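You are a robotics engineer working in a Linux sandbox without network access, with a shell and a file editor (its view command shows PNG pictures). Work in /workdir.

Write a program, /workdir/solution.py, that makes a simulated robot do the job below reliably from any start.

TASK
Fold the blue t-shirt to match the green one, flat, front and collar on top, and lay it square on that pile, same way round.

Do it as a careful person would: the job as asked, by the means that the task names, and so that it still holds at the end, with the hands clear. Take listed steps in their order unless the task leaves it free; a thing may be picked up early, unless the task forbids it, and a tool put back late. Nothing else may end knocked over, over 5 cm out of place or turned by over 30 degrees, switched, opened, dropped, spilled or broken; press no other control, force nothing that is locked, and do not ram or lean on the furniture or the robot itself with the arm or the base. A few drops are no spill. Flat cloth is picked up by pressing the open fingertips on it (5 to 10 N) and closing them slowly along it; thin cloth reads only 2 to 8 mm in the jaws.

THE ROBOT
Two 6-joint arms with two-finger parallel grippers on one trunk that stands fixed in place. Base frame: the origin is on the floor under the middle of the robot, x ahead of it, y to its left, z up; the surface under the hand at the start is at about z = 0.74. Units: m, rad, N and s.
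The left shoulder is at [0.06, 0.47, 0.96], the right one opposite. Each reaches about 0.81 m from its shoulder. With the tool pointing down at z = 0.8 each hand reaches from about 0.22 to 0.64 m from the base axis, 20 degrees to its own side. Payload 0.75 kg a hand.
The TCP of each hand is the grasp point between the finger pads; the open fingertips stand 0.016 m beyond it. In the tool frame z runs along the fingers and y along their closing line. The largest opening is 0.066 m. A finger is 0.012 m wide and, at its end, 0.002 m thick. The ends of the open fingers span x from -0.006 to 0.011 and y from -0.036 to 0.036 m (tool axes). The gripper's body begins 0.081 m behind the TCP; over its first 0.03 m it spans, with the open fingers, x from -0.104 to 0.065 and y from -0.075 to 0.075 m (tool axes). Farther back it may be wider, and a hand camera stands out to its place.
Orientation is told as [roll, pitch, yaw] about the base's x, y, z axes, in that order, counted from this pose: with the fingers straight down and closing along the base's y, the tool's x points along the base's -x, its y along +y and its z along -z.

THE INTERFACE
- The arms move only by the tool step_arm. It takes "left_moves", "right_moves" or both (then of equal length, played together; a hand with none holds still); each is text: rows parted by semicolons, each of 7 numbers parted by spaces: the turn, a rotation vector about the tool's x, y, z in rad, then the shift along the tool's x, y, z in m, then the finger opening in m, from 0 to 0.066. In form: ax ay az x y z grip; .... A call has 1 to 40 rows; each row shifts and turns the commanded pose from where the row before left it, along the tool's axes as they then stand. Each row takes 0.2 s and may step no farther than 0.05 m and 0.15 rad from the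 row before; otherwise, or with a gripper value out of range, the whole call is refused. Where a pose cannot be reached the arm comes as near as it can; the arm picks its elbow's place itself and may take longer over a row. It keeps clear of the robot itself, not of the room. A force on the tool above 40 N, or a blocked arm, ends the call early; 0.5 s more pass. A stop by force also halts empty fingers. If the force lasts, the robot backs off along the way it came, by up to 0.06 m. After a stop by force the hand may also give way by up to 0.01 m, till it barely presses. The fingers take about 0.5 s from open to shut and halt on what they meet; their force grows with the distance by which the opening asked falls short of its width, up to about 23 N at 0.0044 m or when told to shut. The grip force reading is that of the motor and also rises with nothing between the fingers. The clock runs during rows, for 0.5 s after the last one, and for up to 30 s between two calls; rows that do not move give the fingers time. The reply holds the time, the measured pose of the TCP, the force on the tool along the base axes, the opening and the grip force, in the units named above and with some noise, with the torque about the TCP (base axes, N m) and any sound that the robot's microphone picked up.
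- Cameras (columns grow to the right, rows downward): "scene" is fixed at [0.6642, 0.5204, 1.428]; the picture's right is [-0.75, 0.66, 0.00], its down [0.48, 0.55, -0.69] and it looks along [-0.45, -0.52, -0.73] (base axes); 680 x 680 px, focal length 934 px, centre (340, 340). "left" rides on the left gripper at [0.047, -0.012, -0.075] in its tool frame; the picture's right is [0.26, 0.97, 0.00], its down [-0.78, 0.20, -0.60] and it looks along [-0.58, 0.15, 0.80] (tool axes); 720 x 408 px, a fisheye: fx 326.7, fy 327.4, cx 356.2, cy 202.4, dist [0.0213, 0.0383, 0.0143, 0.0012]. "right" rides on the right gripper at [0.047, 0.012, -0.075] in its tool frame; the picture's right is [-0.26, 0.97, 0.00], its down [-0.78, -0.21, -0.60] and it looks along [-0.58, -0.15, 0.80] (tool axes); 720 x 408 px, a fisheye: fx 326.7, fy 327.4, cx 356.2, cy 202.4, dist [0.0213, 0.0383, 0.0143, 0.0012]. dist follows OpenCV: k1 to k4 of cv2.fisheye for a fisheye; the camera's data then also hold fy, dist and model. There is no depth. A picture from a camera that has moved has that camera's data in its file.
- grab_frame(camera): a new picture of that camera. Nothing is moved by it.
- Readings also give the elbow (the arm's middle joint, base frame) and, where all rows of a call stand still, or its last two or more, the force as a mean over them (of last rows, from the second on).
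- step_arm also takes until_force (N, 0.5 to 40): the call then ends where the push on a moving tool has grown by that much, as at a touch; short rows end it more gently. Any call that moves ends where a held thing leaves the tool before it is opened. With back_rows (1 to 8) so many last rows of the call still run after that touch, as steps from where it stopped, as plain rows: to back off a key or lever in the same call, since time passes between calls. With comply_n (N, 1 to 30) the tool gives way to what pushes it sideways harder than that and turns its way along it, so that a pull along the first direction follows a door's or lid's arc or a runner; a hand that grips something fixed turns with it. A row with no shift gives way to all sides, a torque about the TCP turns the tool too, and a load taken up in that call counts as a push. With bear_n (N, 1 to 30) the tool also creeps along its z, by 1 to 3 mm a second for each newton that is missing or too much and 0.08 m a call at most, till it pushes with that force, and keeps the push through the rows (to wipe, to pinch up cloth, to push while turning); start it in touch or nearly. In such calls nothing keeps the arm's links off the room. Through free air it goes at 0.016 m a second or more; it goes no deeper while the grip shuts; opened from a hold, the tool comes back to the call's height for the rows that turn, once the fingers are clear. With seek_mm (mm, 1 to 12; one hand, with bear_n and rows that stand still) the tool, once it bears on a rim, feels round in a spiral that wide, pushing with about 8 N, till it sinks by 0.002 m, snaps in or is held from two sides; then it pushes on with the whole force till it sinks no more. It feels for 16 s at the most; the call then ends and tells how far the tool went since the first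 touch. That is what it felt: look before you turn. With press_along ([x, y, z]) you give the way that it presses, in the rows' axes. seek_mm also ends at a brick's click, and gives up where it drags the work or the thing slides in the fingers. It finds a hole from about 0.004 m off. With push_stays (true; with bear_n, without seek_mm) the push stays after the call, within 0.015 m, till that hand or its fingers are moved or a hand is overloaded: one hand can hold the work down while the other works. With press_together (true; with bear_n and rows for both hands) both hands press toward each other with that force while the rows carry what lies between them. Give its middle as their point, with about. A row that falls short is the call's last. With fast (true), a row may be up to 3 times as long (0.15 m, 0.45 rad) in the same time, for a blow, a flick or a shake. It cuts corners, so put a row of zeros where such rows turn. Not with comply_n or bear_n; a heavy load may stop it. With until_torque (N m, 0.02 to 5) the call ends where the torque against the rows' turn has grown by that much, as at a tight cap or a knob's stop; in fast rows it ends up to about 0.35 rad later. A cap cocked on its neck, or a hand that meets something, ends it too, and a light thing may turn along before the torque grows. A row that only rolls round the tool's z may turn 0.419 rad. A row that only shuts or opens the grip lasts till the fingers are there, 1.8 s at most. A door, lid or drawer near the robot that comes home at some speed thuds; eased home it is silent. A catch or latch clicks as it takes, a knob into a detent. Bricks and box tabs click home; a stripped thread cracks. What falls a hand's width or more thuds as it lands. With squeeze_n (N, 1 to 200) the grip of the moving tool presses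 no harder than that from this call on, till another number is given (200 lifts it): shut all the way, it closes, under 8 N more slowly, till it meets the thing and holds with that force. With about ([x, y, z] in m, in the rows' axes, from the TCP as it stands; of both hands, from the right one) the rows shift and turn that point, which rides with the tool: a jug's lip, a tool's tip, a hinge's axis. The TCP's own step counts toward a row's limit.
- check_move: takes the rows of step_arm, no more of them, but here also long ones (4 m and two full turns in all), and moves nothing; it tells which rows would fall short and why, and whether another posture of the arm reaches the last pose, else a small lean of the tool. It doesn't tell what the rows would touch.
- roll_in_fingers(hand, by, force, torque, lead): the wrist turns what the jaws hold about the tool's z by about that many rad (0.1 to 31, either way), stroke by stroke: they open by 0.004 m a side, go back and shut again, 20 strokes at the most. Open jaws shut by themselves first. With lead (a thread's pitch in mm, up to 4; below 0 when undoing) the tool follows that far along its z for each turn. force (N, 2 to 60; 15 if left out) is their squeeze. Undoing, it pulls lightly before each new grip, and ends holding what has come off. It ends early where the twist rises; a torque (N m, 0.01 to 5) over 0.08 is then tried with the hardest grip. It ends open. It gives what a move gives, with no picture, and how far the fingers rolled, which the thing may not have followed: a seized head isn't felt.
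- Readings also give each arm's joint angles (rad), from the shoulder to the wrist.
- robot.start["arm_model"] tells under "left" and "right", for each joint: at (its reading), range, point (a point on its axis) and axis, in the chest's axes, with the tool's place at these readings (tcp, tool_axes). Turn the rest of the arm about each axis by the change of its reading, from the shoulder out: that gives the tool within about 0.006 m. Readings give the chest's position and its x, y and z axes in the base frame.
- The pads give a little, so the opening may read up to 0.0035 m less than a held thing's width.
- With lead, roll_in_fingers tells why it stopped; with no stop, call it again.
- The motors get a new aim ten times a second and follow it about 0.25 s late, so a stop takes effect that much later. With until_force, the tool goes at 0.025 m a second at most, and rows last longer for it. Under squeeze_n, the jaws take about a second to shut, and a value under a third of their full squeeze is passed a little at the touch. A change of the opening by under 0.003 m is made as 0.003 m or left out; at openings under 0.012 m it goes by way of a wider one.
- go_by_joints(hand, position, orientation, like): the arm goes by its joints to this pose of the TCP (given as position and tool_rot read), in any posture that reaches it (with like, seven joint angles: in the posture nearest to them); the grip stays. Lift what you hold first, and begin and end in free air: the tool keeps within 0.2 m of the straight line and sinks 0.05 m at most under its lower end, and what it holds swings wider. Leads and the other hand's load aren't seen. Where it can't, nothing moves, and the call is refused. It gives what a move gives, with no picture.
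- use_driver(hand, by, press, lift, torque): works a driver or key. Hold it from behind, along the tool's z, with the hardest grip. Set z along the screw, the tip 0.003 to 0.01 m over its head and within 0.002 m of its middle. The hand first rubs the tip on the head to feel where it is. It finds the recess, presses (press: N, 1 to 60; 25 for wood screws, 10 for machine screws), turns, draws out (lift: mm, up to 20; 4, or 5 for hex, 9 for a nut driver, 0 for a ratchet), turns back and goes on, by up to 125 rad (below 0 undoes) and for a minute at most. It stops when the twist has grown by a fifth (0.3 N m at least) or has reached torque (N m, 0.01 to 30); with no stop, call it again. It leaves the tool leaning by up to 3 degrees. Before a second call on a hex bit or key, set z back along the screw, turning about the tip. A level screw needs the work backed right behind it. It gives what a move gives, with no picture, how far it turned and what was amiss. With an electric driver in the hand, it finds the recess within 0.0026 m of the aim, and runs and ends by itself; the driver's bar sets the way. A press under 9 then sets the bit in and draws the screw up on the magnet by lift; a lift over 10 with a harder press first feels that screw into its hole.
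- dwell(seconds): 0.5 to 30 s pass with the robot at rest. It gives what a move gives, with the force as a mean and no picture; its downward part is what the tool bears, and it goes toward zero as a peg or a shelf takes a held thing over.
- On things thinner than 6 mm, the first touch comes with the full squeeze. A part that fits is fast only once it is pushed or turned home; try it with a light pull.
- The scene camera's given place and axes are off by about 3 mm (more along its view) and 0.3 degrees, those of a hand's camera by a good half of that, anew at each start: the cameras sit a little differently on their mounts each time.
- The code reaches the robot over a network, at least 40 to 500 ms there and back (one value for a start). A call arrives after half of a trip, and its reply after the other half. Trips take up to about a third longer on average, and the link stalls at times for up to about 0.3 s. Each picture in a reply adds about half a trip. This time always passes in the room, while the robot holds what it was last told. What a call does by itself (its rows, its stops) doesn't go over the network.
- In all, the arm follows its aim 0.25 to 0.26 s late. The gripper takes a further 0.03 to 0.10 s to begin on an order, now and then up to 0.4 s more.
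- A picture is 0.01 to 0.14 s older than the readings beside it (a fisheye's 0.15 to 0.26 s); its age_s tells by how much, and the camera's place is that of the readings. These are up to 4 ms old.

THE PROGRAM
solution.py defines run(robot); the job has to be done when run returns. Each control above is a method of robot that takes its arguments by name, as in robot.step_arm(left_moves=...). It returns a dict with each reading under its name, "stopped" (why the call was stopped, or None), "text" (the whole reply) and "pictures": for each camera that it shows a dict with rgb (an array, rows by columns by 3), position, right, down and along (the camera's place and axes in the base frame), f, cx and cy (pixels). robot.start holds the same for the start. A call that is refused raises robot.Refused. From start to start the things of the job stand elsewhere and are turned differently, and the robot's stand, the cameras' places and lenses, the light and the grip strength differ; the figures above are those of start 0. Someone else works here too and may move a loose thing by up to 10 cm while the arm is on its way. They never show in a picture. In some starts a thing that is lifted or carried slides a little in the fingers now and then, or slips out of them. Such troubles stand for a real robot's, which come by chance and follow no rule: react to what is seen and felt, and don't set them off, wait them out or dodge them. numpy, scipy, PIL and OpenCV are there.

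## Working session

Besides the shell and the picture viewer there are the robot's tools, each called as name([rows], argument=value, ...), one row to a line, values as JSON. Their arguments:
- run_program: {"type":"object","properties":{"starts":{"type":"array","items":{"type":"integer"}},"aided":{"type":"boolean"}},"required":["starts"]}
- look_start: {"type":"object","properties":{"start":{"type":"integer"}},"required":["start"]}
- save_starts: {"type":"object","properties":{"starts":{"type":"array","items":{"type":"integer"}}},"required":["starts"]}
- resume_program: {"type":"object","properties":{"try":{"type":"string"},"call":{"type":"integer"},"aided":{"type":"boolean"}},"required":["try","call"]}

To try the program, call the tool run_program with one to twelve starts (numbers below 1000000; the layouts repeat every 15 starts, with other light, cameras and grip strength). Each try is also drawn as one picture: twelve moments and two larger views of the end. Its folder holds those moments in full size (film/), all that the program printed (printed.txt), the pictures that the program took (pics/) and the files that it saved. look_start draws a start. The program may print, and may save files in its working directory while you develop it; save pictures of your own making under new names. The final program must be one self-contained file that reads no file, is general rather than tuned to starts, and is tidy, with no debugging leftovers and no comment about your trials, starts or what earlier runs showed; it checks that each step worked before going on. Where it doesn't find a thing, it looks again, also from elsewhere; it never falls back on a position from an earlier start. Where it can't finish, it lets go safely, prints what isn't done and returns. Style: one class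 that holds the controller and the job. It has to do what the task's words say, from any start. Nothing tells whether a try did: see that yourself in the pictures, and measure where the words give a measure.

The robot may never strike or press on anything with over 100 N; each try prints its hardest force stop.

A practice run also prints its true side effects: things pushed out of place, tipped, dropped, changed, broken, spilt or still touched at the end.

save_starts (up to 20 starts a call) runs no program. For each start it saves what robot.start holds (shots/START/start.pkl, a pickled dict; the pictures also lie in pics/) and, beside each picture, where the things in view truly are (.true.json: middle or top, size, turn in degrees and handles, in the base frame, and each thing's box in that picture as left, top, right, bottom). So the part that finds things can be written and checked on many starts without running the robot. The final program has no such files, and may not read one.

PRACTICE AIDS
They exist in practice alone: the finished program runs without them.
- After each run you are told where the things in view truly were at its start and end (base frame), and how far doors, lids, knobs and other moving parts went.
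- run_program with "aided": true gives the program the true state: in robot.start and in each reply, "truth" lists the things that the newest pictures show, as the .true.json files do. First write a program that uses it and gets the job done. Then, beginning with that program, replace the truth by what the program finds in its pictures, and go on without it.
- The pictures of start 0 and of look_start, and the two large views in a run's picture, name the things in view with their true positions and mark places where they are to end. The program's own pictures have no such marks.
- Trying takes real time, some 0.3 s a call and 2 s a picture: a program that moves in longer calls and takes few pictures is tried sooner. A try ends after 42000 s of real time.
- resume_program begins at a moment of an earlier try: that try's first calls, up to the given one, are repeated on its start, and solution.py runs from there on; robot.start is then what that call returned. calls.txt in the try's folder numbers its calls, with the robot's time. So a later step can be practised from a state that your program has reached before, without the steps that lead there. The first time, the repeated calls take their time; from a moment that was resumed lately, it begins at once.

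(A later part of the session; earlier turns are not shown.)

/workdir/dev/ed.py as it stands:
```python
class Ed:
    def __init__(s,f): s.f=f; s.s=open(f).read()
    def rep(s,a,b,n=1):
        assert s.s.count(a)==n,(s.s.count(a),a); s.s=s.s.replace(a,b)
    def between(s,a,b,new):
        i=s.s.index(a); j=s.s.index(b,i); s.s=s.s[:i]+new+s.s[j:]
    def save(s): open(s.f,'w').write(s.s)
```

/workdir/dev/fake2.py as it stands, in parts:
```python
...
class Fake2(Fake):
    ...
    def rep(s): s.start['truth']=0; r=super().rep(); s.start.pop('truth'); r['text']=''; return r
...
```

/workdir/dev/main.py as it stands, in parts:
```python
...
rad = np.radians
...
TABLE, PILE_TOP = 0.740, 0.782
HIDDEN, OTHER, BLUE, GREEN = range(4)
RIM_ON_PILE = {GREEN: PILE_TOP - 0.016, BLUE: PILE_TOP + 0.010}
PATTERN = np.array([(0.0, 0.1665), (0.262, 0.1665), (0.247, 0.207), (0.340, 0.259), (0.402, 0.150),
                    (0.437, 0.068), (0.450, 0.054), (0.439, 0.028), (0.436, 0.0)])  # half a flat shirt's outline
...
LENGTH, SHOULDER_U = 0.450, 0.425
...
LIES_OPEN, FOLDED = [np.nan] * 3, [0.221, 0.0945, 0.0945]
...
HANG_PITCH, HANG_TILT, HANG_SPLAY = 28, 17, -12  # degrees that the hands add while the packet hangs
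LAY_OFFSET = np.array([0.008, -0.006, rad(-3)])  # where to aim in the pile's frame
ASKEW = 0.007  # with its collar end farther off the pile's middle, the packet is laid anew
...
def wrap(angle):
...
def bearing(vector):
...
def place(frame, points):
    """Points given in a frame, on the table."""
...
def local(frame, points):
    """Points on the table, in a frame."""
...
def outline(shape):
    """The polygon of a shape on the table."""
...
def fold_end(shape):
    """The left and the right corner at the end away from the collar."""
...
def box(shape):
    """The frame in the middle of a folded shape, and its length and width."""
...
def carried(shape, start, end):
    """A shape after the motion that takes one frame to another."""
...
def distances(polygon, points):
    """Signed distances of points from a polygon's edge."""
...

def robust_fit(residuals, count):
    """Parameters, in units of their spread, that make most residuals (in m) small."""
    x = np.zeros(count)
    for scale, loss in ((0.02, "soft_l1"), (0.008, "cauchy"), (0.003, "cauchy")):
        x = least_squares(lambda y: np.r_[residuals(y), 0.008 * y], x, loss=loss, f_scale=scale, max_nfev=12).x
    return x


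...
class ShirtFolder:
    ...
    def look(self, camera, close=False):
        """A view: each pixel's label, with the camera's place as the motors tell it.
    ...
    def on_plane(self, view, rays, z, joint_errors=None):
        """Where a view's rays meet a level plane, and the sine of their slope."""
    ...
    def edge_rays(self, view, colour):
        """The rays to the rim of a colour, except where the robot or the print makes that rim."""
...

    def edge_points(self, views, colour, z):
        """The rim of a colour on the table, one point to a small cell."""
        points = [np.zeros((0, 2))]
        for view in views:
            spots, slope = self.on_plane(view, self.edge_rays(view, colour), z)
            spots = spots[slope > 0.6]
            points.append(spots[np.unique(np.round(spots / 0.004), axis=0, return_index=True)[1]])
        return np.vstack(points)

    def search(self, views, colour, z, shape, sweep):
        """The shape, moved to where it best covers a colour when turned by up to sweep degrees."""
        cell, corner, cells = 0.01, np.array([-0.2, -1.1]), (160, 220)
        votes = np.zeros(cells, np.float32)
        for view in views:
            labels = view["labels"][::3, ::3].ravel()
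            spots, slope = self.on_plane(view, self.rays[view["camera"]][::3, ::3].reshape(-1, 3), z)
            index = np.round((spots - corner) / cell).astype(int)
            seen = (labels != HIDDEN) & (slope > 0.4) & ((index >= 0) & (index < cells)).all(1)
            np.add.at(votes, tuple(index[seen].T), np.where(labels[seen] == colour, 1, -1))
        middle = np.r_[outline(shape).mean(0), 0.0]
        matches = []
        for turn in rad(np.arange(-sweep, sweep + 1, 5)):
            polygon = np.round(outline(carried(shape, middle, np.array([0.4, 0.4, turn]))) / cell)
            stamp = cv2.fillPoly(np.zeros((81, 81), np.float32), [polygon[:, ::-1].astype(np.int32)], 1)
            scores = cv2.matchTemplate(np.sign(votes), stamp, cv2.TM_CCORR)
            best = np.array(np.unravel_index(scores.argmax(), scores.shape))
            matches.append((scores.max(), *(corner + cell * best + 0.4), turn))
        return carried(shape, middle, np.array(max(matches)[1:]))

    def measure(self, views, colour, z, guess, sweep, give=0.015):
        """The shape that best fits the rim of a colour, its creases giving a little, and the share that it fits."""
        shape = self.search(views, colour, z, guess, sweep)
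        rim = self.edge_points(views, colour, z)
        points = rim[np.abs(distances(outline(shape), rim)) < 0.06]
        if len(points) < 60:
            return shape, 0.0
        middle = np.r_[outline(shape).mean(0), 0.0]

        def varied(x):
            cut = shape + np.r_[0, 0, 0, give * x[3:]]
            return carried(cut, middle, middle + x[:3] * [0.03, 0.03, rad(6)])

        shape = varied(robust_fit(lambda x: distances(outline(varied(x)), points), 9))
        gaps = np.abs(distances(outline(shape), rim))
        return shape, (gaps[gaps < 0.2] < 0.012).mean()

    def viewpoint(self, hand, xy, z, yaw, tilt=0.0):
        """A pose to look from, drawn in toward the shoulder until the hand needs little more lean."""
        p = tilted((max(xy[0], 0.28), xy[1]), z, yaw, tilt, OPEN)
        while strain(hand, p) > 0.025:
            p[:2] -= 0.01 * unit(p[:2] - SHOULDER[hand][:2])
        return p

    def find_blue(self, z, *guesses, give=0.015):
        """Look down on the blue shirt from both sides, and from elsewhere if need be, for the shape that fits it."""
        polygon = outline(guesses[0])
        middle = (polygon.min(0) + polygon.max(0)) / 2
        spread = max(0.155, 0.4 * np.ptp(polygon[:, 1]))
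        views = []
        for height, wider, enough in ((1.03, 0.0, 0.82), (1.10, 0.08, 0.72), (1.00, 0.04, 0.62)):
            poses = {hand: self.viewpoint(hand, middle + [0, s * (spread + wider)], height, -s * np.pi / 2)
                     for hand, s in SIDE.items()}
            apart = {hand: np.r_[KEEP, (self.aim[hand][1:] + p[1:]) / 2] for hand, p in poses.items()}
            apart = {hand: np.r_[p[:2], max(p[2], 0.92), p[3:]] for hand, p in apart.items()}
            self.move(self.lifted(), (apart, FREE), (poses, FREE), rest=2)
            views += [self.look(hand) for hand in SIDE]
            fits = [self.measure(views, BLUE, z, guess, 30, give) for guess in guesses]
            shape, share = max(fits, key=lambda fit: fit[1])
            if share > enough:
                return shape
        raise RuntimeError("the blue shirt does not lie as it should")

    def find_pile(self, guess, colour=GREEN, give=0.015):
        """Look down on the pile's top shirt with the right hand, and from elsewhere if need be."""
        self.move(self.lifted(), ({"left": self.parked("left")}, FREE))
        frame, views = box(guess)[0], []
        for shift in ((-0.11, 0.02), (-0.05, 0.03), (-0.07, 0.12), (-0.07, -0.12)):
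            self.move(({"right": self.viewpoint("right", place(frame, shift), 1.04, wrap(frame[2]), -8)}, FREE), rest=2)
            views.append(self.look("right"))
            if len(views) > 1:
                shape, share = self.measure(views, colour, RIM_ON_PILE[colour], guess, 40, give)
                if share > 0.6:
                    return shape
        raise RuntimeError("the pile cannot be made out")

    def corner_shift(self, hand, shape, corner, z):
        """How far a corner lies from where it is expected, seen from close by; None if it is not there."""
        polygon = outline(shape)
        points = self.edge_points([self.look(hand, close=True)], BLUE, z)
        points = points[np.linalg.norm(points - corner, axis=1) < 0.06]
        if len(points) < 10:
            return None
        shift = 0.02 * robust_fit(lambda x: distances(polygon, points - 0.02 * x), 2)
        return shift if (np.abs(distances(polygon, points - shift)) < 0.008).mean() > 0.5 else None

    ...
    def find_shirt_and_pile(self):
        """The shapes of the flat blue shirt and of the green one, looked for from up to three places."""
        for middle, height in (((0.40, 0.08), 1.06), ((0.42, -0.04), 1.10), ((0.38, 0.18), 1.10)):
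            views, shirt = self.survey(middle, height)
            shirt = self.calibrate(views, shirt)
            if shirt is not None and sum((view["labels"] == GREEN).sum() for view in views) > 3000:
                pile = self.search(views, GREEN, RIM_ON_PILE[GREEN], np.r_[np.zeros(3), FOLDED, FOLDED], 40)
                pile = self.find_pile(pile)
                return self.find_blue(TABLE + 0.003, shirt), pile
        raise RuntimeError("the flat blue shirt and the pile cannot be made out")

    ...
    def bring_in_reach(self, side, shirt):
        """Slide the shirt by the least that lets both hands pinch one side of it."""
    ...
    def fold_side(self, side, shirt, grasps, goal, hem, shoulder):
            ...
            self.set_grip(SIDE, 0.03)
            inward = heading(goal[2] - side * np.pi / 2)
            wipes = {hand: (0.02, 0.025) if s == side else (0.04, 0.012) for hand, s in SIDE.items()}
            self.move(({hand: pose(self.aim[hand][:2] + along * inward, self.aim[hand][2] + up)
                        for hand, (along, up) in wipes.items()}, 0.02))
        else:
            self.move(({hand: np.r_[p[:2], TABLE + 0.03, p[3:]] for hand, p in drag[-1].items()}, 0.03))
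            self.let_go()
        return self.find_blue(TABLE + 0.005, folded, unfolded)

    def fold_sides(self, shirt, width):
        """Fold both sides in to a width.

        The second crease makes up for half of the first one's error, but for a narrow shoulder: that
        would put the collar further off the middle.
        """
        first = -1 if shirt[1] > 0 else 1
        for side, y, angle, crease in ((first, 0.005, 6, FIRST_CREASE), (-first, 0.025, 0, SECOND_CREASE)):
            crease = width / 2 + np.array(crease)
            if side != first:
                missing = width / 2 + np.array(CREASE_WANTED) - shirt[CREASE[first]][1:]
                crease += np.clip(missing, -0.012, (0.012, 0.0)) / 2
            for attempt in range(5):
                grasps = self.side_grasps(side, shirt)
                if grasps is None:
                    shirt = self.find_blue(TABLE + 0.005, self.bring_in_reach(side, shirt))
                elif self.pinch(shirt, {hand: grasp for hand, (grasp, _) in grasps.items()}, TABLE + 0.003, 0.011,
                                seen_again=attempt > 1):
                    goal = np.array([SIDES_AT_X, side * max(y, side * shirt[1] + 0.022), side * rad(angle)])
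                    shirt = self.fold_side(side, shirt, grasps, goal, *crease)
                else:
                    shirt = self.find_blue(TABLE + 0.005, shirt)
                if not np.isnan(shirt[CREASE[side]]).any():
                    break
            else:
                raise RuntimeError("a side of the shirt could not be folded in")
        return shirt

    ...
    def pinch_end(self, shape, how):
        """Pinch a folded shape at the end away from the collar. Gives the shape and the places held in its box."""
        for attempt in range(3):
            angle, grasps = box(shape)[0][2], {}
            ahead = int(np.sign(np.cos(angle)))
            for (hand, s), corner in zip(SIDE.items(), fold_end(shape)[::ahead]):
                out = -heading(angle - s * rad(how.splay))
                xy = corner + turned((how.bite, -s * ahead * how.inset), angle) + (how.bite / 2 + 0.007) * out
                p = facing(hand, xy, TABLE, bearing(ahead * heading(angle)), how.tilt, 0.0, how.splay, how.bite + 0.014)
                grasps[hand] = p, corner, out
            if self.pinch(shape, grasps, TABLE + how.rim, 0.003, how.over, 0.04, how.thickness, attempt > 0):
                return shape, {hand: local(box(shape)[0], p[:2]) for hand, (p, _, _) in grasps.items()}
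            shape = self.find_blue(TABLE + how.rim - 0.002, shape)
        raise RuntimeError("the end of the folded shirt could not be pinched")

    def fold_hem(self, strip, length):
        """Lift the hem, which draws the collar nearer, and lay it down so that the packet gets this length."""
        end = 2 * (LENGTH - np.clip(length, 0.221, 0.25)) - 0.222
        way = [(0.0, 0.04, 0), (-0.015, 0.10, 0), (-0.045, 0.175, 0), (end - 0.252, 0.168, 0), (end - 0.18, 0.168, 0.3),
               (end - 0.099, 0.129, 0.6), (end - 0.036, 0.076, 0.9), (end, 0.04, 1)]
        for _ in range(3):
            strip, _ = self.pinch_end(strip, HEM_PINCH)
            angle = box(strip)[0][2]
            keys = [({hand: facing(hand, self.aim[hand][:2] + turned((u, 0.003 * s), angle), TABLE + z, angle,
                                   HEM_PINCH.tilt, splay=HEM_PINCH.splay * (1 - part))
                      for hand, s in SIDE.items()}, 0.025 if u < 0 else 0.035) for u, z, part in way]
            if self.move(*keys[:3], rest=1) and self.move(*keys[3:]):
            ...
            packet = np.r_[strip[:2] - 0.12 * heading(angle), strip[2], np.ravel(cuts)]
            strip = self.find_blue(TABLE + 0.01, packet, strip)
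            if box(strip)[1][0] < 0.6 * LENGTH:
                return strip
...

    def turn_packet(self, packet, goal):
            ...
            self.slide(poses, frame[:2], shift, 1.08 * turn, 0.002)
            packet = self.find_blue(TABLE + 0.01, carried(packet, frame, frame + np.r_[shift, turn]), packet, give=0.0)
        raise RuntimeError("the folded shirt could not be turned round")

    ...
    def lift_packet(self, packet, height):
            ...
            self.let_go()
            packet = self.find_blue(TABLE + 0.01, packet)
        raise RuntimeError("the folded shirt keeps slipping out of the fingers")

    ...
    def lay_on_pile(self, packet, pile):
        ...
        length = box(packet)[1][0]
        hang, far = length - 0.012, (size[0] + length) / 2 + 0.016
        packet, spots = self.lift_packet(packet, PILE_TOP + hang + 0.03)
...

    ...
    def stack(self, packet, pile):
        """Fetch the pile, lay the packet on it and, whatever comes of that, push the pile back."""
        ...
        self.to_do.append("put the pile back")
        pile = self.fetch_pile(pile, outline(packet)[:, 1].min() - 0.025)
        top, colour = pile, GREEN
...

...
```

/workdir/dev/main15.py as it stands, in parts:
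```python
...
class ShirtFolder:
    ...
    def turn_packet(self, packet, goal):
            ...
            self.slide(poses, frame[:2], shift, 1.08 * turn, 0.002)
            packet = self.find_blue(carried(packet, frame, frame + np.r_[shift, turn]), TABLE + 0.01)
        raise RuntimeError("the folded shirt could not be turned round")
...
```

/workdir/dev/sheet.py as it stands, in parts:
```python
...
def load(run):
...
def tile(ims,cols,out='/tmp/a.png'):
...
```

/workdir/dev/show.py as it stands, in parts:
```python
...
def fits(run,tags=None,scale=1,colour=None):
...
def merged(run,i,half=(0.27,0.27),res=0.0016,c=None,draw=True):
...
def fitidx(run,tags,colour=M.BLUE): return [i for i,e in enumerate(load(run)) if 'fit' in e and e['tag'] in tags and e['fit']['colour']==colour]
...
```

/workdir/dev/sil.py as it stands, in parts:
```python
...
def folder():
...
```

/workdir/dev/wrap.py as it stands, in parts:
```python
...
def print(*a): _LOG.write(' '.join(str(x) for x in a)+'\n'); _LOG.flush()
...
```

```bash
cd /workdir/dev; export PYTHONPATH=.:$PYTHONPATH; cat > pk2.py <<'E'
import pickle,numpy as np,sys
import main as M
from main import *
from sil import folder
D=pickle.load(open('/tmp/pk.pkl','rb')); f=folder()
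def truth(b):
    c=np.array(b['corners'])[:,:2]; n=np.array(b['neck'][:2]); o=np.argsort(np.linalg.norm(c-n,axis=1)); near=c[o[2:]]; far=c[o[:2]]
    a=bearing(far.mean(0)-near.mean(0)); return near,far,n,a
def rim(d,z0,z1):
    P=[]
    for v,r in zip(d['views'],d['rays']):
        s,sl=f.on_plane(v,r.astype(float),z0,d['err']); t,_=f.on_plane(v,r.astype(float),z1,d['err']); k=sl>0.6; s,t=s[k],t[k]
        i=np.unique(np.round(s/0.004),axis=0,return_index=True)[1]; P.append(np.stack([s[i],t[i]]))
    return np.concatenate(P,1)
def dist(poly,P): return np.minimum(distances(poly,P[0]),distances(poly,P[1]))
def fit(shape,R,give,tol=0.012):
    pts=R[:,np.abs(dist(outline(shape),R))<0.06]; middle=np.r_[outline(shape).mean(0),0.]
    def varied(x): return carried(shape+np.r_[0,0,0,give*x[3:]],middle,middle+x[:3]*[0.03,0.03,rad(6)])
    s=varied(robust_fit(lambda x:dist(outline(varied(x)),pts),9)); g=np.abs(dist(outline(s),R)); g=g[g<0.2]
    return s,(g<0.012).mean(),(g<0.005).mean()
if __name__=='__main__':
  for z0,z1 in ((0.01,0.01),(0.005,0.02),(0.005,0.026),(0.005,0.032),(0.008,0.026)):
    rows=[];H=None
    for d in D:
        near,far,n,a=truth(d['truth']); R=rim(d,TABLE+z0,TABLE+z1); c=(near.mean(0)+n)/2
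        g=np.r_[0,0,0,FOLDED,FOLDED]
        if d['tag']=='W' and H is not None and H[0]==d['run']: g=H[1]
        give=0.015 if d['tag']=='H' else 0.0
        s,sh,sh5=fit(carried(g,box(g)[0],np.r_[c,a]),R,give)
        if d['tag']=='H': H=(d['run'],s)
        oth=[fit(carried(g,box(g)[0],np.r_[c,a+k*np.pi/2]),R,give)[1:] for k in (1,-1)] if d['tag']=='W' else [(np.nan,np.nan)]
        fr,sz=box(s); fe=fold_end(s); tf=np.r_[near.mean(0),a]; e=local(tf,fe.mean(0))*1000; nk=local(tf,place(s,(0.436,0)))*1000-local(tf,n)*1000
        rows.append([d['tag']=='H',sh,sh5,sh-max(o[0] for o in oth),sh5-max(o[1] for o in oth),sz[0]*1000,sz[1]*1000,sz[1]*1000-500*(np.linalg.norm(near[0]-near[1])+np.linalg.norm(far[0]-far[1])),*e,*nk,np.degrees(wrap(fr[2]-a))])
    r=np.array(rows,float); np.set_printoptions(suppress=True,precision=2,linewidth=200); print('z',z0,z1,'  share share5 margin margin5 len wid dwid fold_u fold_v neck_u neck_v ang')
    for t in (1,0): q=r[r[:,0]==t,1:]; print(' H' if t else ' W','mean',q.mean(0),'\n     sd',q.std(0),'\n    min',q.min(0))
E
python3 pk2.py 2>&1 | grep -v Warn
```

```text
z 0.01 0.01   share share5 margin margin5 len wid dwid fold_u fold_v neck_u neck_v ang
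 H mean [  0.95   0.79    nan    nan 220.1  197.81  22.28  -3.58  -3.56  -0.68   2.16   2.58] 
     sd [0.04 0.06  nan  nan 2.36 6.49 8.38 6.3  7.26 5.95 5.51 2.93] 
    min [  0.86   0.67    nan    nan 215.2  190.41   8.21 -17.28 -14.79 -12.01  -6.7   -6.76]
 W mean [  0.93   0.7    0.18   0.17 220.11 198.45  22.63  -6.4   -2.4   -2.97  -0.49   1.12] 
     sd [0.06 0.08 0.12 0.09 2.32 7.1  8.49 5.2  9.18 5.44 6.19 2.43] 
    min [  0.74   0.51  -0.11  -0.03 215.2  190.41   7.77 -19.56 -21.12 -16.66 -19.24  -7.37]
z 0.005 0.02   share share5 margin margin5 len wid dwid fold_u fold_v neck_u neck_v ang
 H mean [  0.99   0.83    nan    nan 214.37 185.01   9.48  -0.78  -0.42  -3.5    3.32   1.28] 
     sd [0.02 0.05  nan  nan 2.5  5.11 5.87 6.34 5.63 5.99 7.61 2.46] 
    min [  0.94   0.74    nan    nan 207.77 176.83  -1.3  -14.49  -9.99 -15.28  -9.4   -6.87]
 W mean [  0.97   0.79   0.27   0.26 214.39 185.39   9.56  -2.56   0.51  -4.81   1.71   0.12] 
     sd [0.03 0.08 0.09 0.11 2.45 5.35 6.18 5.21 7.31 5.43 7.38 1.97] 
    min [  0.9    0.63   0.07   0.03 207.77 176.83  -1.41 -15.67 -12.3  -20.84 -19.5   -6.3 ]
z 0.005 0.026   share share5 margin margin5 len wid dwid fold_u fold_v neck_u neck_v ang
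 H mean [  0.97   0.8     nan    nan 211.06 179.65   4.11   0.85   1.55  -5.13   3.81   0.41] 
     sd [0.04 0.07  nan  nan 2.87 5.39 5.15 6.61 5.03 6.23 8.79 2.03] 
    min [  0.85   0.65    nan    nan 201.42 167.95  -6.92 -12.91  -5.94 -17.45 -10.74  -6.07]
 W mean [  0.93   0.75   0.24   0.26 211.07 179.91   4.09   0.37   0.94  -5.17   2.26  -0.31] 
     sd [ 0.05  0.08  0.1   0.09  2.81  5.45  5.52  5.36  6.47  5.7  10.34  1.68] 
    min [  0.8    0.53   0.01   0.04 201.42 167.95  -7.91 -12.83 -11.22 -23.93 -23.25  -4.94]
z 0.005 0.032   share share5 margin margin5 len wid dwid fold_u fold_v neck_u neck_v ang
 H mean [  0.92   0.71    nan    nan 208.02 173.38  -2.15   2.14   2.89  -6.9    4.18  -0.08] 
     sd [ 0.06  0.08   nan   nan  3.14  6.21  5.95  6.91  4.89  6.31 12.01  2.19] 
    min [  0.74   0.57    nan    nan 196.82 158.48 -15.32 -10.62  -4.5  -19.79 -17.42  -4.31]
 W mean [  0.88   0.66   0.22   0.2  208.04 173.58  -2.25   3.1    1.14  -5.47   2.54  -0.56] 
     sd [ 0.07  0.08  0.11  0.09  3.08  6.17  6.44  5.85  6.13  6.32 13.31  1.93] 
    min [  0.69   0.46  -0.03   0.03 196.82 158.48 -15.63 -10.71 -12.08 -26.87 -24.61  -5.09]
z 0.008 0.026   share share5 margin margin5 len wid dwid fold_u fold_v neck_u neck_v ang
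 H mean [  0.97   0.78    nan    nan 210.94 180.7    5.16   0.93   1.75  -5.17   4.45   0.24] 
     sd [0.04 0.08  nan  nan 2.92 6.   4.82 6.65 4.79 6.19 8.75 1.82] 
    min [  0.85   0.6     nan    nan 201.91 168.91  -5.78 -13.    -6.05 -17.71 -12.67  -5.67]
 W mean [  0.93   0.73   0.23   0.24 210.96 180.95   5.13   0.51   0.99  -5.14   2.63  -0.5 ] 
     sd [ 0.05  0.09  0.1   0.1   2.87  6.02  5.11  5.46  6.34  5.72 10.1   1.54] 
    min [  0.79   0.46   0.02   0.02 201.91 168.91  -6.77 -13.1  -11.23 -23.77 -23.24  -4.77]
```

```bash
cd /workdir/dev; export PYTHONPATH=.:$PYTHONPATH; cat > /tmp/e.py <<'E'
from ed import Ed
e=Ed('main.py')
e.rep('''def robust_fit(residuals, count):''','''def rim_gaps(shape, rim):
    """By how much rays pass outside a shape, given where they cross one or more levels of its rim."""
    return np.min([distances(outline(shape), level) for level in rim], axis=0)


def is_packet(shape):
    return shape[3] > LENGTH / 4


def robust_fit(residuals, count):''')
e.between('    def edge_points(','    def search(','''    def edge_points(self, views, colour, levels):
        """For each level, where the rays to the rim of a colour cross it, one ray to a small cell."""
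        points = []
        for view in views:
            rays = self.edge_rays(view, colour)
            spots, slope = self.on_plane(view, rays, levels[0])
            rays = rays[slope > 0.6][np.unique(np.round(spots[slope > 0.6] / 0.004), axis=0, return_index=True)[1]]
            points.append([self.on_plane(view, rays, z)[0] for z in levels])
        return np.concatenate(points, axis=1)

''')
e.between('    def measure(','    def viewpoint(','''    def measure(self, views, colour, levels, guess, sweep, give=0.015):
        """The shape that best fits the rim of a colour, its creases giving a little, and the share that it fits."""
        shape = self.search(views, colour, np.mean(levels), guess, sweep)
        rim = self.edge_points(views, colour, levels)
        near = rim[:, np.abs(rim_gaps(shape, rim)) < 0.06]
        if near.shape[1] < 60:
            return shape, 0.0
        middle = np.r_[outline(shape).mean(0), 0.0]

        def varied(x):
            cut = shape + np.r_[0, 0, 0, give * x[3:]]
            return carried(cut, middle, middle + x[:3] * [0.03, 0.03, rad(6)])

        shape = varied(robust_fit(lambda x: rim_gaps(varied(x), near), 9))
        gaps = np.abs(rim_gaps(shape, rim))
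        return shape, (gaps[gaps < 0.2] < 0.012).mean()

''')
e.rep('''    def find_blue(self, z, *guesses, give=0.015):
        """Look down on the blue shirt from both sides, and from elsewhere if need be, for the shape that fits it."""
        polygon = outline(guesses[0])
''','''    def find_blue(self, expected, *others, give=0.015):
        """Look down on the blue shirt from both sides, and from elsewhere if need be, for the shape that fits it.

        The expected shape wins a close match against the others that the shirt may have.
        """
        polygon = outline(expected)
''')
e.rep('''            fits = [self.measure(views, BLUE, z, guess, 30, give) for guess in guesses]
            shape, share = max(fits, key=lambda fit: fit[1])
''','''            fits = [self.measure(views, BLUE, PACKET_RIM if is_packet(guess) else FLAT_RIM, guess, 30, give)
                    for guess in (expected, *others)]
            shape, share = max(fits, key=lambda fit: fit[1] + 0.08 * (fit is fits[0]))
''')
e.rep('''RIM_ON_PILE = {GREEN: PILE_TOP - 0.016, BLUE: PILE_TOP + 0.010}
''','''FLAT_RIM, PACKET_RIM = [TABLE + 0.005], [TABLE + 0.005, TABLE + 0.02]  # the levels at which an outline is seen
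RIM_ON_PILE = {GREEN: PILE_TOP - 0.016, BLUE: PILE_TOP + 0.010}
''')
e.rep('self.measure(views, colour, RIM_ON_PILE[colour], guess, 40, give)','self.measure(views, colour, [RIM_ON_PILE[colour]], guess, 40, give)')
e.rep('points = self.edge_points([self.look(hand, close=True)], BLUE, z)','points = self.edge_points([self.look(hand, close=True)], BLUE, [z])[0]')
e.rep('self.find_blue(TABLE + 0.003, shirt)','self.find_blue(shirt)')
e.rep('self.find_blue(TABLE + 0.005, folded, unfolded)','self.find_blue(folded, unfolded)')
e.rep('self.find_blue(TABLE + 0.005, self.bring_in_reach(side, shirt))','self.find_blue(self.bring_in_reach(side, shirt))')
e.rep('self.find_blue(TABLE + 0.005, shirt)','self.find_blue(shirt)')
e.rep('self.find_blue(TABLE + how.rim - 0.002, shape)','self.find_blue(shape)')
e.rep('''self.find_blue(TABLE + 0.01, packet, strip)
            if box(strip)[1][0] < 0.6 * LENGTH:''','''self.find_blue(packet, strip)
            if is_packet(strip):''')
e.rep('self.find_blue(TABLE + 0.01, carried(','self.find_blue(carried(')
e.rep('self.find_blue(TABLE + 0.01, packet)','self.find_blue(packet)')
e.rep('hang, far = length - 0.012, (size[0] + length) / 2 + 0.016','hang, far = length - 0.006, (size[0] + length) / 2 + 0.022')
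e.rep('np.array([0.008, -0.006, rad(-3)])','np.array([0.003, -0.006, rad(-3)])')
e.rep('outline(packet)[:, 1].min() - 0.025','outline(packet)[:, 1].min() - 0.03')
e.save()
E
python3 /tmp/e.py; grep -n "find_blue\|edge_points\|measure(" main.py wrap.py fake2.py un.py; cat dry.sh
```

```text
main.py:417:    def edge_points(self, views, colour, levels):
main.py:447:    def measure(self, views, colour, levels, guess, sweep, give=0.015):
main.py:450:        rim = self.edge_points(views, colour, levels)
main.py:471:    def find_blue(self, expected, *others, give=0.015):
main.py:487:            fits = [self.measure(views, BLUE, PACKET_RIM if is_packet(guess) else FLAT_RIM, guess, 30, give)
main.py:502:                shape, share = self.measure(views, colour, [RIM_ON_PILE[colour]], guess, 40, give)
main.py:510:        points = self.edge_points([self.look(hand, close=True)], BLUE, [z])[0]
main.py:578:                return self.find_blue(shirt), pile
main.py:728:        return self.find_blue(folded, unfolded)
main.py:745:                    shirt = self.find_blue(self.bring_in_reach(side, shirt))
main.py:751:                    shirt = self.find_blue(shirt)
main.py:772:            shape = self.find_blue(shape)
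main.py:795:            strip = self.find_blue(packet, strip)
main.py:815:            packet = self.find_blue(carried(packet, frame, frame + np.r_[shift, turn]), packet, give=0.0)
main.py:945:            packet = self.find_blue(packet)
wrap.py:43:    def measure(s,views,colour,z,guess,sweep,*a):
wrap.py:44:        r,share=super().measure(views,colour,z,guess,sweep,*a)
fake2.py:35:        s.f=f; fb,fp,pp=f.find_blue,f.find_pile,f.push_pile
fake2.py:36:        def find_blue(z,g,*a,**k):
fake2.py:46:        f.find_blue,f.find_pile,f.push_pile=find_blue,find_pile,push_pile
un.py:37:        vs=[f.view(-2),f.view(-1)]; g=np.r_[0,0,0,M.FOLDED,M.FOLDED]; sh,share=f.measure(vs,M.BLUE,0.790,M.carried(g,M.box(g)[0],fr),20)
un.py:39:        pts=f.edge_points(vs[1:],M.BLUE,0.783); nk=M.place(sh,(0.436,0)); pts=pts[np.linalg.norm(pts-nk,axis=1)<0.065]
#!/bin/bash
# dry.sh "starts A" "starts B"
mkdir -p /tmp/f1 /tmp/f2; rm -f /tmp/f?/*
(cd /tmp/f1; timeout 570 python /workdir/dev/fake2.py $1 > out.txt 2>&1 & cd /tmp/f2; timeout 570 python /workdir/dev/fake2.py $2 > out.txt 2>&1; wait)
cat /tmp/f?/out.txt | cut -c1-200; grep -hE "Not done|Traceback|SHORT" /tmp/f?/log.txt
```

```bash
cd /workdir/dev; export PYTHONPATH=.:$PYTHONPATH; sed -i 's|(size\[0\] + length) / 2 + 0.022|(size[0] + length) / 2 + 0.019|' main.py
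python3 - <<'E'
from ed import Ed
e=Ed('wrap.py')
e.rep("def measure(s,views,colour,z,guess,sweep,*a):\n        r,share=super().measure(views,colour,z,guess,sweep,*a)","def measure(s,views,colour,z,guess,sweep,*a):\n        r,share=super().measure(views,colour,z,guess,sweep,*a); z=float(np.mean(z))")
e.save()
e=Ed('un.py'); e.rep('M.BLUE,0.790,','M.BLUE,[0.790],'); e.rep('f.edge_points(vs[1:],M.BLUE,0.783)','f.edge_points(vs[1:],M.BLUE,[0.783])[0]'); e.save()
E
sed -n 30,50p fake2.py; python3 score.py 022; python3 sil.py 022
```

```text
        if m is not None: im[m]=(35,33,30)
        p['rgb']=im; s.pic=im; return {'pictures':{camera:p}}
    def noisy(s,sh,k=1):
        m=np.r_[S.outline(sh).mean(0),0]; return S.carried(sh,m,m+s.rng.normal(size=3)*[.006,.006,.04]*k)
    def attach(s,f):
        s.f=f; fb,fp,pp=f.find_blue,f.find_pile,f.push_pile
        def find_blue(z,g,*a,**k):
            if S._TAG[0]!='cal': s.blue=s.noisy(g); s.bz=z
            return fb(z,g,*a,**k)
        def push_pile(fr,size,goal):
            r=pp(fr,size,goal); r2=r+s.rng.normal(size=3)*[.006,.006,.04]; s.green=S.carried(s.green,fr,r2)
            if s.bz>0.78: s.blue=S.carried(s.blue,fr,r2)
            return r
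        def find_pile(g,colour=S.GREEN,*a,**k):
            if colour==S.BLUE and s.bz<0.78: s.blue=s.noisy(g); s.bz=0.792
            return fp(g,colour,*a,**k)
        f.find_blue,f.find_pile,f.push_pile=find_blue,find_pile,push_pile
if __name__=='__main__':
    for i in sys.argv[1:]:
        f=Fake2(int(i)); t=time.time(); S.print('=====',i,{h:np.degrees(d).round(1).tolist() for h,d in f.dq.items()},f.blue[:3],S.box(f.green)[0]); S._TAG[0]='start'; S.run(f); print(i,'time',round(f.t),'cpu',round(time.time()-t))
 45 len  232 wid sh  177 fold  168 | edges far  +11 near   -8 L  +13 R   -5 | neck v +19 ang +6.8 skew -14 hem u  -18  -11 v  +78  -68 top  33 open 0.29 | pile   7  -1 t=199.8 
 46 len  267 wid sh  163 fold  189 | edges far  +36 near   +3 L   -6 R   +7 | neck v +108 ang -2.6 skew -18 hem u  -60 +145 v +105  +54 top  38 open 0.37 | pile   6  +2 t=276.2 ['Not done: lay the shirt square on the pile (the shirt lies on the pile, but not true to its edges).']
 47 len  241 wid sh  200 fold  174 | edges far   +7 near   +5 L   +4 R   +7 | neck v  -2 ang +1.1 skew -14 hem u  -35  -17 v  +74  -93 top  32 open 0.32 | pile   7  +0 t=212.4 
 48 len  223 wid sh  135 fold  171 | edges far   +7 near  -13 L   -6 R  -12 | neck v  -3 ang +2.7 skew  +3 hem u  -22  -32 v  +22  -88 top  36 open 0.28 | pile  34  +2 t=276.2 
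 49 len  234 wid sh  172 fold  160 | edges far   -3 near   +8 L  -15 R   -2 | neck v  -4 ang -1.2 skew  +7 hem u  -19  -28 v  +80  -78 top  34 open 0.3 | pile   4  -1 t=214.4 
 51 len  222 wid sh  188 fold  173 | edges far   +1 near   -8 L   +1 R   -2 | neck v  -5 ang +0.8 skew  -0 hem u  -15  -25 v  +65  -46 top  36 open 0.28 | pile  10  +1 t=264.9 
 52 len  235 wid sh  199 fold  175 | edges far   +7 near   -1 L   +1 R   +8 | neck v -12 ang +0.6 skew  +1 hem u  -36  -34 v  +70  -51 top  34 open 0.31 | pile  13  -1 t=252.3 
 53 len  258 wid sh  188 fold  173 | edges far  +16 near  +12 L   +6 R   -7 | neck v +92 ang -0.6 skew -11 hem u  -41 +114 v  +98 +100 top  42 open 0.36 | pile   7  -2 t=287.6 ['Not done: lay the shirt square on the pile (the shirt lies on the pile, but not true to its edges).']
 54 len  227 wid sh  190 fold  182 | edges far   +7 near   -9 L   +0 R   +1 | neck v  +5 ang +0.0 skew  +2 hem u  -20  -33 v  +64  -61 top  32 open 0.29 | pile  13  -3 t=232.5 
 57 len  233 wid sh  173 fold  165 | edges far   +9 near   -5 L   +0 R  -11 | neck v  +7 ang +2.3 skew  -3 hem u  -33  -31 v  +71  -82 top  34 open 0.3 | pile  16 +15 t=217.8 
 58 len  233 wid sh  172 fold  161 | edges far   +8 near   -4 L   +4 R  -16 | neck v  -1 ang +3.0 skew +13 hem u  -25  -35 v  +76  -51 top  35 open 0.28 | pile   6  +0 t=213.1 
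 59 len  229 wid sh  192 fold  171 | edges far   -1 near   +1 L  +21 R  -17 | neck v  -5 ang +2.9 skew  -2 hem u  -21  -24 v  +72  -77 top  33 open 0.3 | pile   3  -3 t=258.1 
```

View /tmp/a.png

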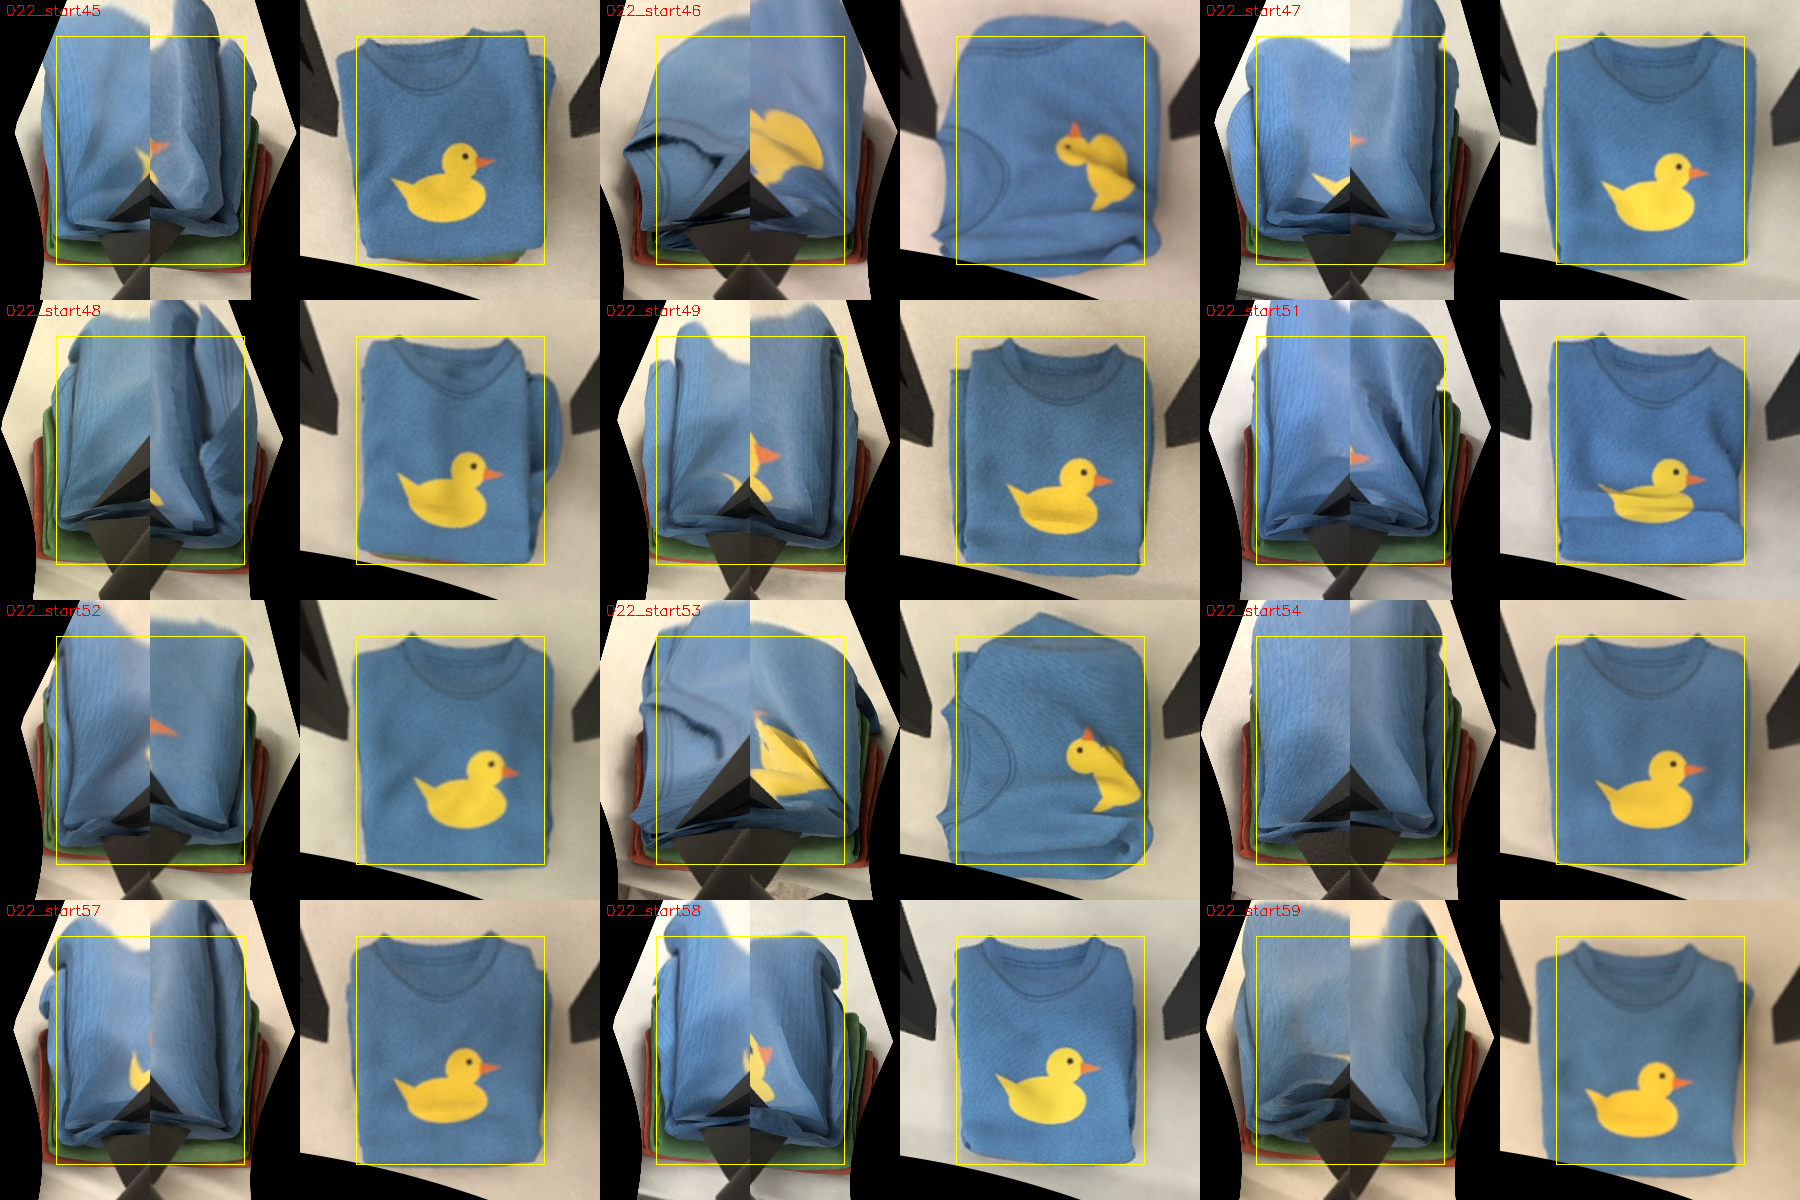

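```bash
cd /workdir/dev; export PYTHONPATH=.:$PYTHONPATH; cat stage.py; python3 stage.py 022 020; cat > wv.py <<'E'
import sys
from show import *
out=[]
for s in sys.argv[2:]:
    run=f'{sys.argv[1]}_start{s}'
    I=fitidx(run,('L','R','H','W')); L=load(run); h=[i for i in I if L[i]['tag']=='H'][-1]
    out+=[merged(run,[i for i in I if L[i]['tag'] in 'LR'][-1],half=(0.25,0.16),res=0.0015),merged(run,h,half=(0.16,0.16),res=0.001),merged(run,I[-1],half=(0.16,0.16),res=0.001)]
tile(out,6)
E
python3 wv.py 022 45 48 51 52 47 49 54 57 58 59
```

```text
import re,ast,sys,numpy as np
from lg import runs
import main as M
from score import end
rows=[]
for n in sys.argv[1:]:
  for r in runs(n):
    L=open(f'/workdir/runs/{r}/log.txt').read().split('\n'); prev=''; o=[]; tips={}; op={}
    for l in L:
        m=re.match(r'  (T\w+) .* ([lr]) tip=(\[.*?\]) .* o=(\S+)',l)
        if m: prev=m[1]; tips[m[2]]=np.array(ast.literal_eval(m[3])); op[m[2]]=float(m[4])
        m=re.match(r'  truth T (\[\[.*?\]\]) neck (\[.*?\]) top (\S+) c (.*)',l)
        if m and len(tips)==2 and prev in('Tpress','Tshut','Theld'):
            own,neck=np.array(ast.literal_eval(m[1])),np.array(ast.literal_eval(m[2])); a,b=tips['l'],tips['r']; e=(a-b)/np.linalg.norm(a-b); eh=M.unit(np.r_[e[:2],0]); mid=(a+b)/2
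            if prev=='Tpress': o=[]
            o.append(((neck-mid)@e*1000,(neck-mid)@eh*1000,(own[:2].mean(0)-mid)@e*1000,(a[2]-b[2])*1000,np.linalg.norm(neck-mid)*1000,(op['l']-op['r'])*1000)); prev=''
    if len(o)!=6: print(r,'skip',len(o)); continue
    o=np.array(o); rows.append(o)
    print(r[:3],r[9:].rjust(2),'v',o[:,0].round(),'vh',o[2:4,1].round(),'hem',o[:,2].round(),'dz',o[2:5,3].round(),'d',o[:,4].round(),'do',o[2,5].round(1))
R=np.array(rows); np.set_printoptions(precision=2,suppress=True,linewidth=200)
X=np.c_[R[:,:,0],R[:,2:4,1],R[:,2,5]]; print('sd',X.std(0),'mean',X.mean(0)); print('corr with final',np.corrcoef(X.T)[5])
for i in range(X.shape[1]):
    p=np.polyfit(X[:,i],X[:,5],1); print(i,p,(np.polyval(p,X[:,i])-X[:,5]).std())
022 45 v [-8. -3.  6.  2. -0. 24.] vh [14.  2.] hem [-23. -19.  -2.  -2. -20.   3.] dz [ 5.  0. 20.] d [193. 177. 208. 208. 207. 196.] do 1.1
022_start46 skip 14
022_start47 skip 10
022_start48 skip 10
022 49 v [ 1.  7. -3.  3.  9.  7.] vh [15.  6.] hem [-2.  3. -5.  8. 22. 17.] dz [11.  2. -7.] d [194. 180. 207. 205. 204. 193.] do 0.9
022_start51 skip 10
022_start52 skip 10
022_start53 skip 14
022_start54 skip 10
022 57 v [ 3.  2.  5.  7. 10. 12.] vh [18.  4.] hem [-21. -21. -14.  -2.   1.  -4.] dz [ 8. -2.  7.] d [208. 195. 212. 214. 205. 191.] do 0.6
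022 58 v [ 7.  8.  3. -3.  3. 18.] vh [ 8. -3.] hem [-20. -16.  -2.  -3.  16.  21.] dz [ 3.  0. -8.] d [201. 185. 206. 202. 199. 190.] do -1.0
022_start59 skip 14
020 15 v [-16. -10. -17. -21.  -4. -12.] vh [ -3. -22.] hem [-17. -11.  -5.  -0.  13.   3.] dz [ 9. -1. -7.] d [195. 181. 207. 206. 198. 194.] do -1.2
020 16 v [-24. -23. -22. -22. -23. -16.] vh [-15. -19.] hem [-43. -42. -21. -19. -19.  -8.] dz [ 5.  2. 17.] d [181. 167. 199. 199. 199. 189.] do -1.8
020 17 v [-2. -6. -6. -5. 18. 12.] vh [ 5. -2.] hem [-5. -5. -2.  2. 23. 10.] dz [  6.   2. -16.] d [205. 190. 213. 209. 200. 194.] do 2.1
020 18 v [-5. -5. -0.  4.  8. -6.] vh [10. -2.] hem [-4. -3.  4. 10. 18.  7.] dz [ 7. -4.  7.] d [200. 183. 204. 205. 204. 183.] do -1.1
020 19 v [-23.  -7.  -9. -14. -16. -11.] vh [  9. -17.] hem [-33. -18. -17.  -9.  -5. -13.] dz [11. -2. -4.] d [186. 178. 206. 203. 205. 199.] do -1.8
020 20 v [-1. -2. 18. 19. 19. 30.] vh [36. 21.] hem [-13. -14. -10.  -5.  -4.   6.] dz [11.  1. 10.] d [194. 176. 200. 198. 196. 175.] do 1.3
020 21 v [ 1.  4. -8. -5.  3. -9.] vh [-1. -3.] hem [ 2.  5.  8. 10. 23. 11.] dz [ 5.  1. -3.] d [197. 183. 208. 209. 209. 197.] do 0.8
020 22 v [ -6.  -6. -16. -16. -17. -15.] vh [ -4. -15.] hem [-9. -7. -4. -0. -8.  2.] dz [ 7.  1. 16.] d [190. 178. 209. 208. 211. 203.] do 1.3
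020 23 v [-16. -14. -15. -13.  -3. -10.] vh [ -8. -22.] hem [-32. -29. -18. -12.   5.  -2.] dz [  5.  -6. -11.] d [200. 185. 206. 207. 201. 190.] do -0.4
020 26 v [18. 14. 28. 31. 30. 35.] vh [30. 20.] hem [-1. -3.  1.  5.  9. 15.] dz [ 1. -7.  6.] d [208. 194. 209. 207. 203. 193.] do 1.7
020 27 v [-6. -5.  1.  7. 10. 17.] vh [7. 7.] hem [-27. -25.  -8.  -1.   1.  10.] dz [ 4.  0. 15.] d [205. 193. 208. 208. 204. 179.] do 0.8
020 29 v [16. 15.  6.  8. 11.  8.] vh [11. 11.] hem [18. 18.  0. -2.  3. 11.] dz [3. 2. 9.] d [194. 179. 206. 207. 202. 191.] do 0.6
sd [11.58  9.83 12.81 13.95 13.58 16.29 12.72 13.29  1.23] mean [-3.75 -1.85 -1.85 -1.08  3.77  5.31  8.23 -2.1   0.24]
corr with final [0.65 0.58 0.91 0.86 0.8  1.   0.83 0.87 0.59]
0 [0.92 8.75] 12.345125391393662
1 [0.97 7.1 ] 13.22281207160962
2 [1.16 7.46] 6.5967815652922885
3 [1.01 6.4 ] 8.221358267752969
4 [0.95 1.71] 9.850009712072886
5 [1. 0.] 1.0266411861430147e-14
6 [ 1.07 -3.46] 9.030697144546814
7 [1.06 7.55] 8.102316949446962
8 [7.88 3.39] 13.109184024549156
```

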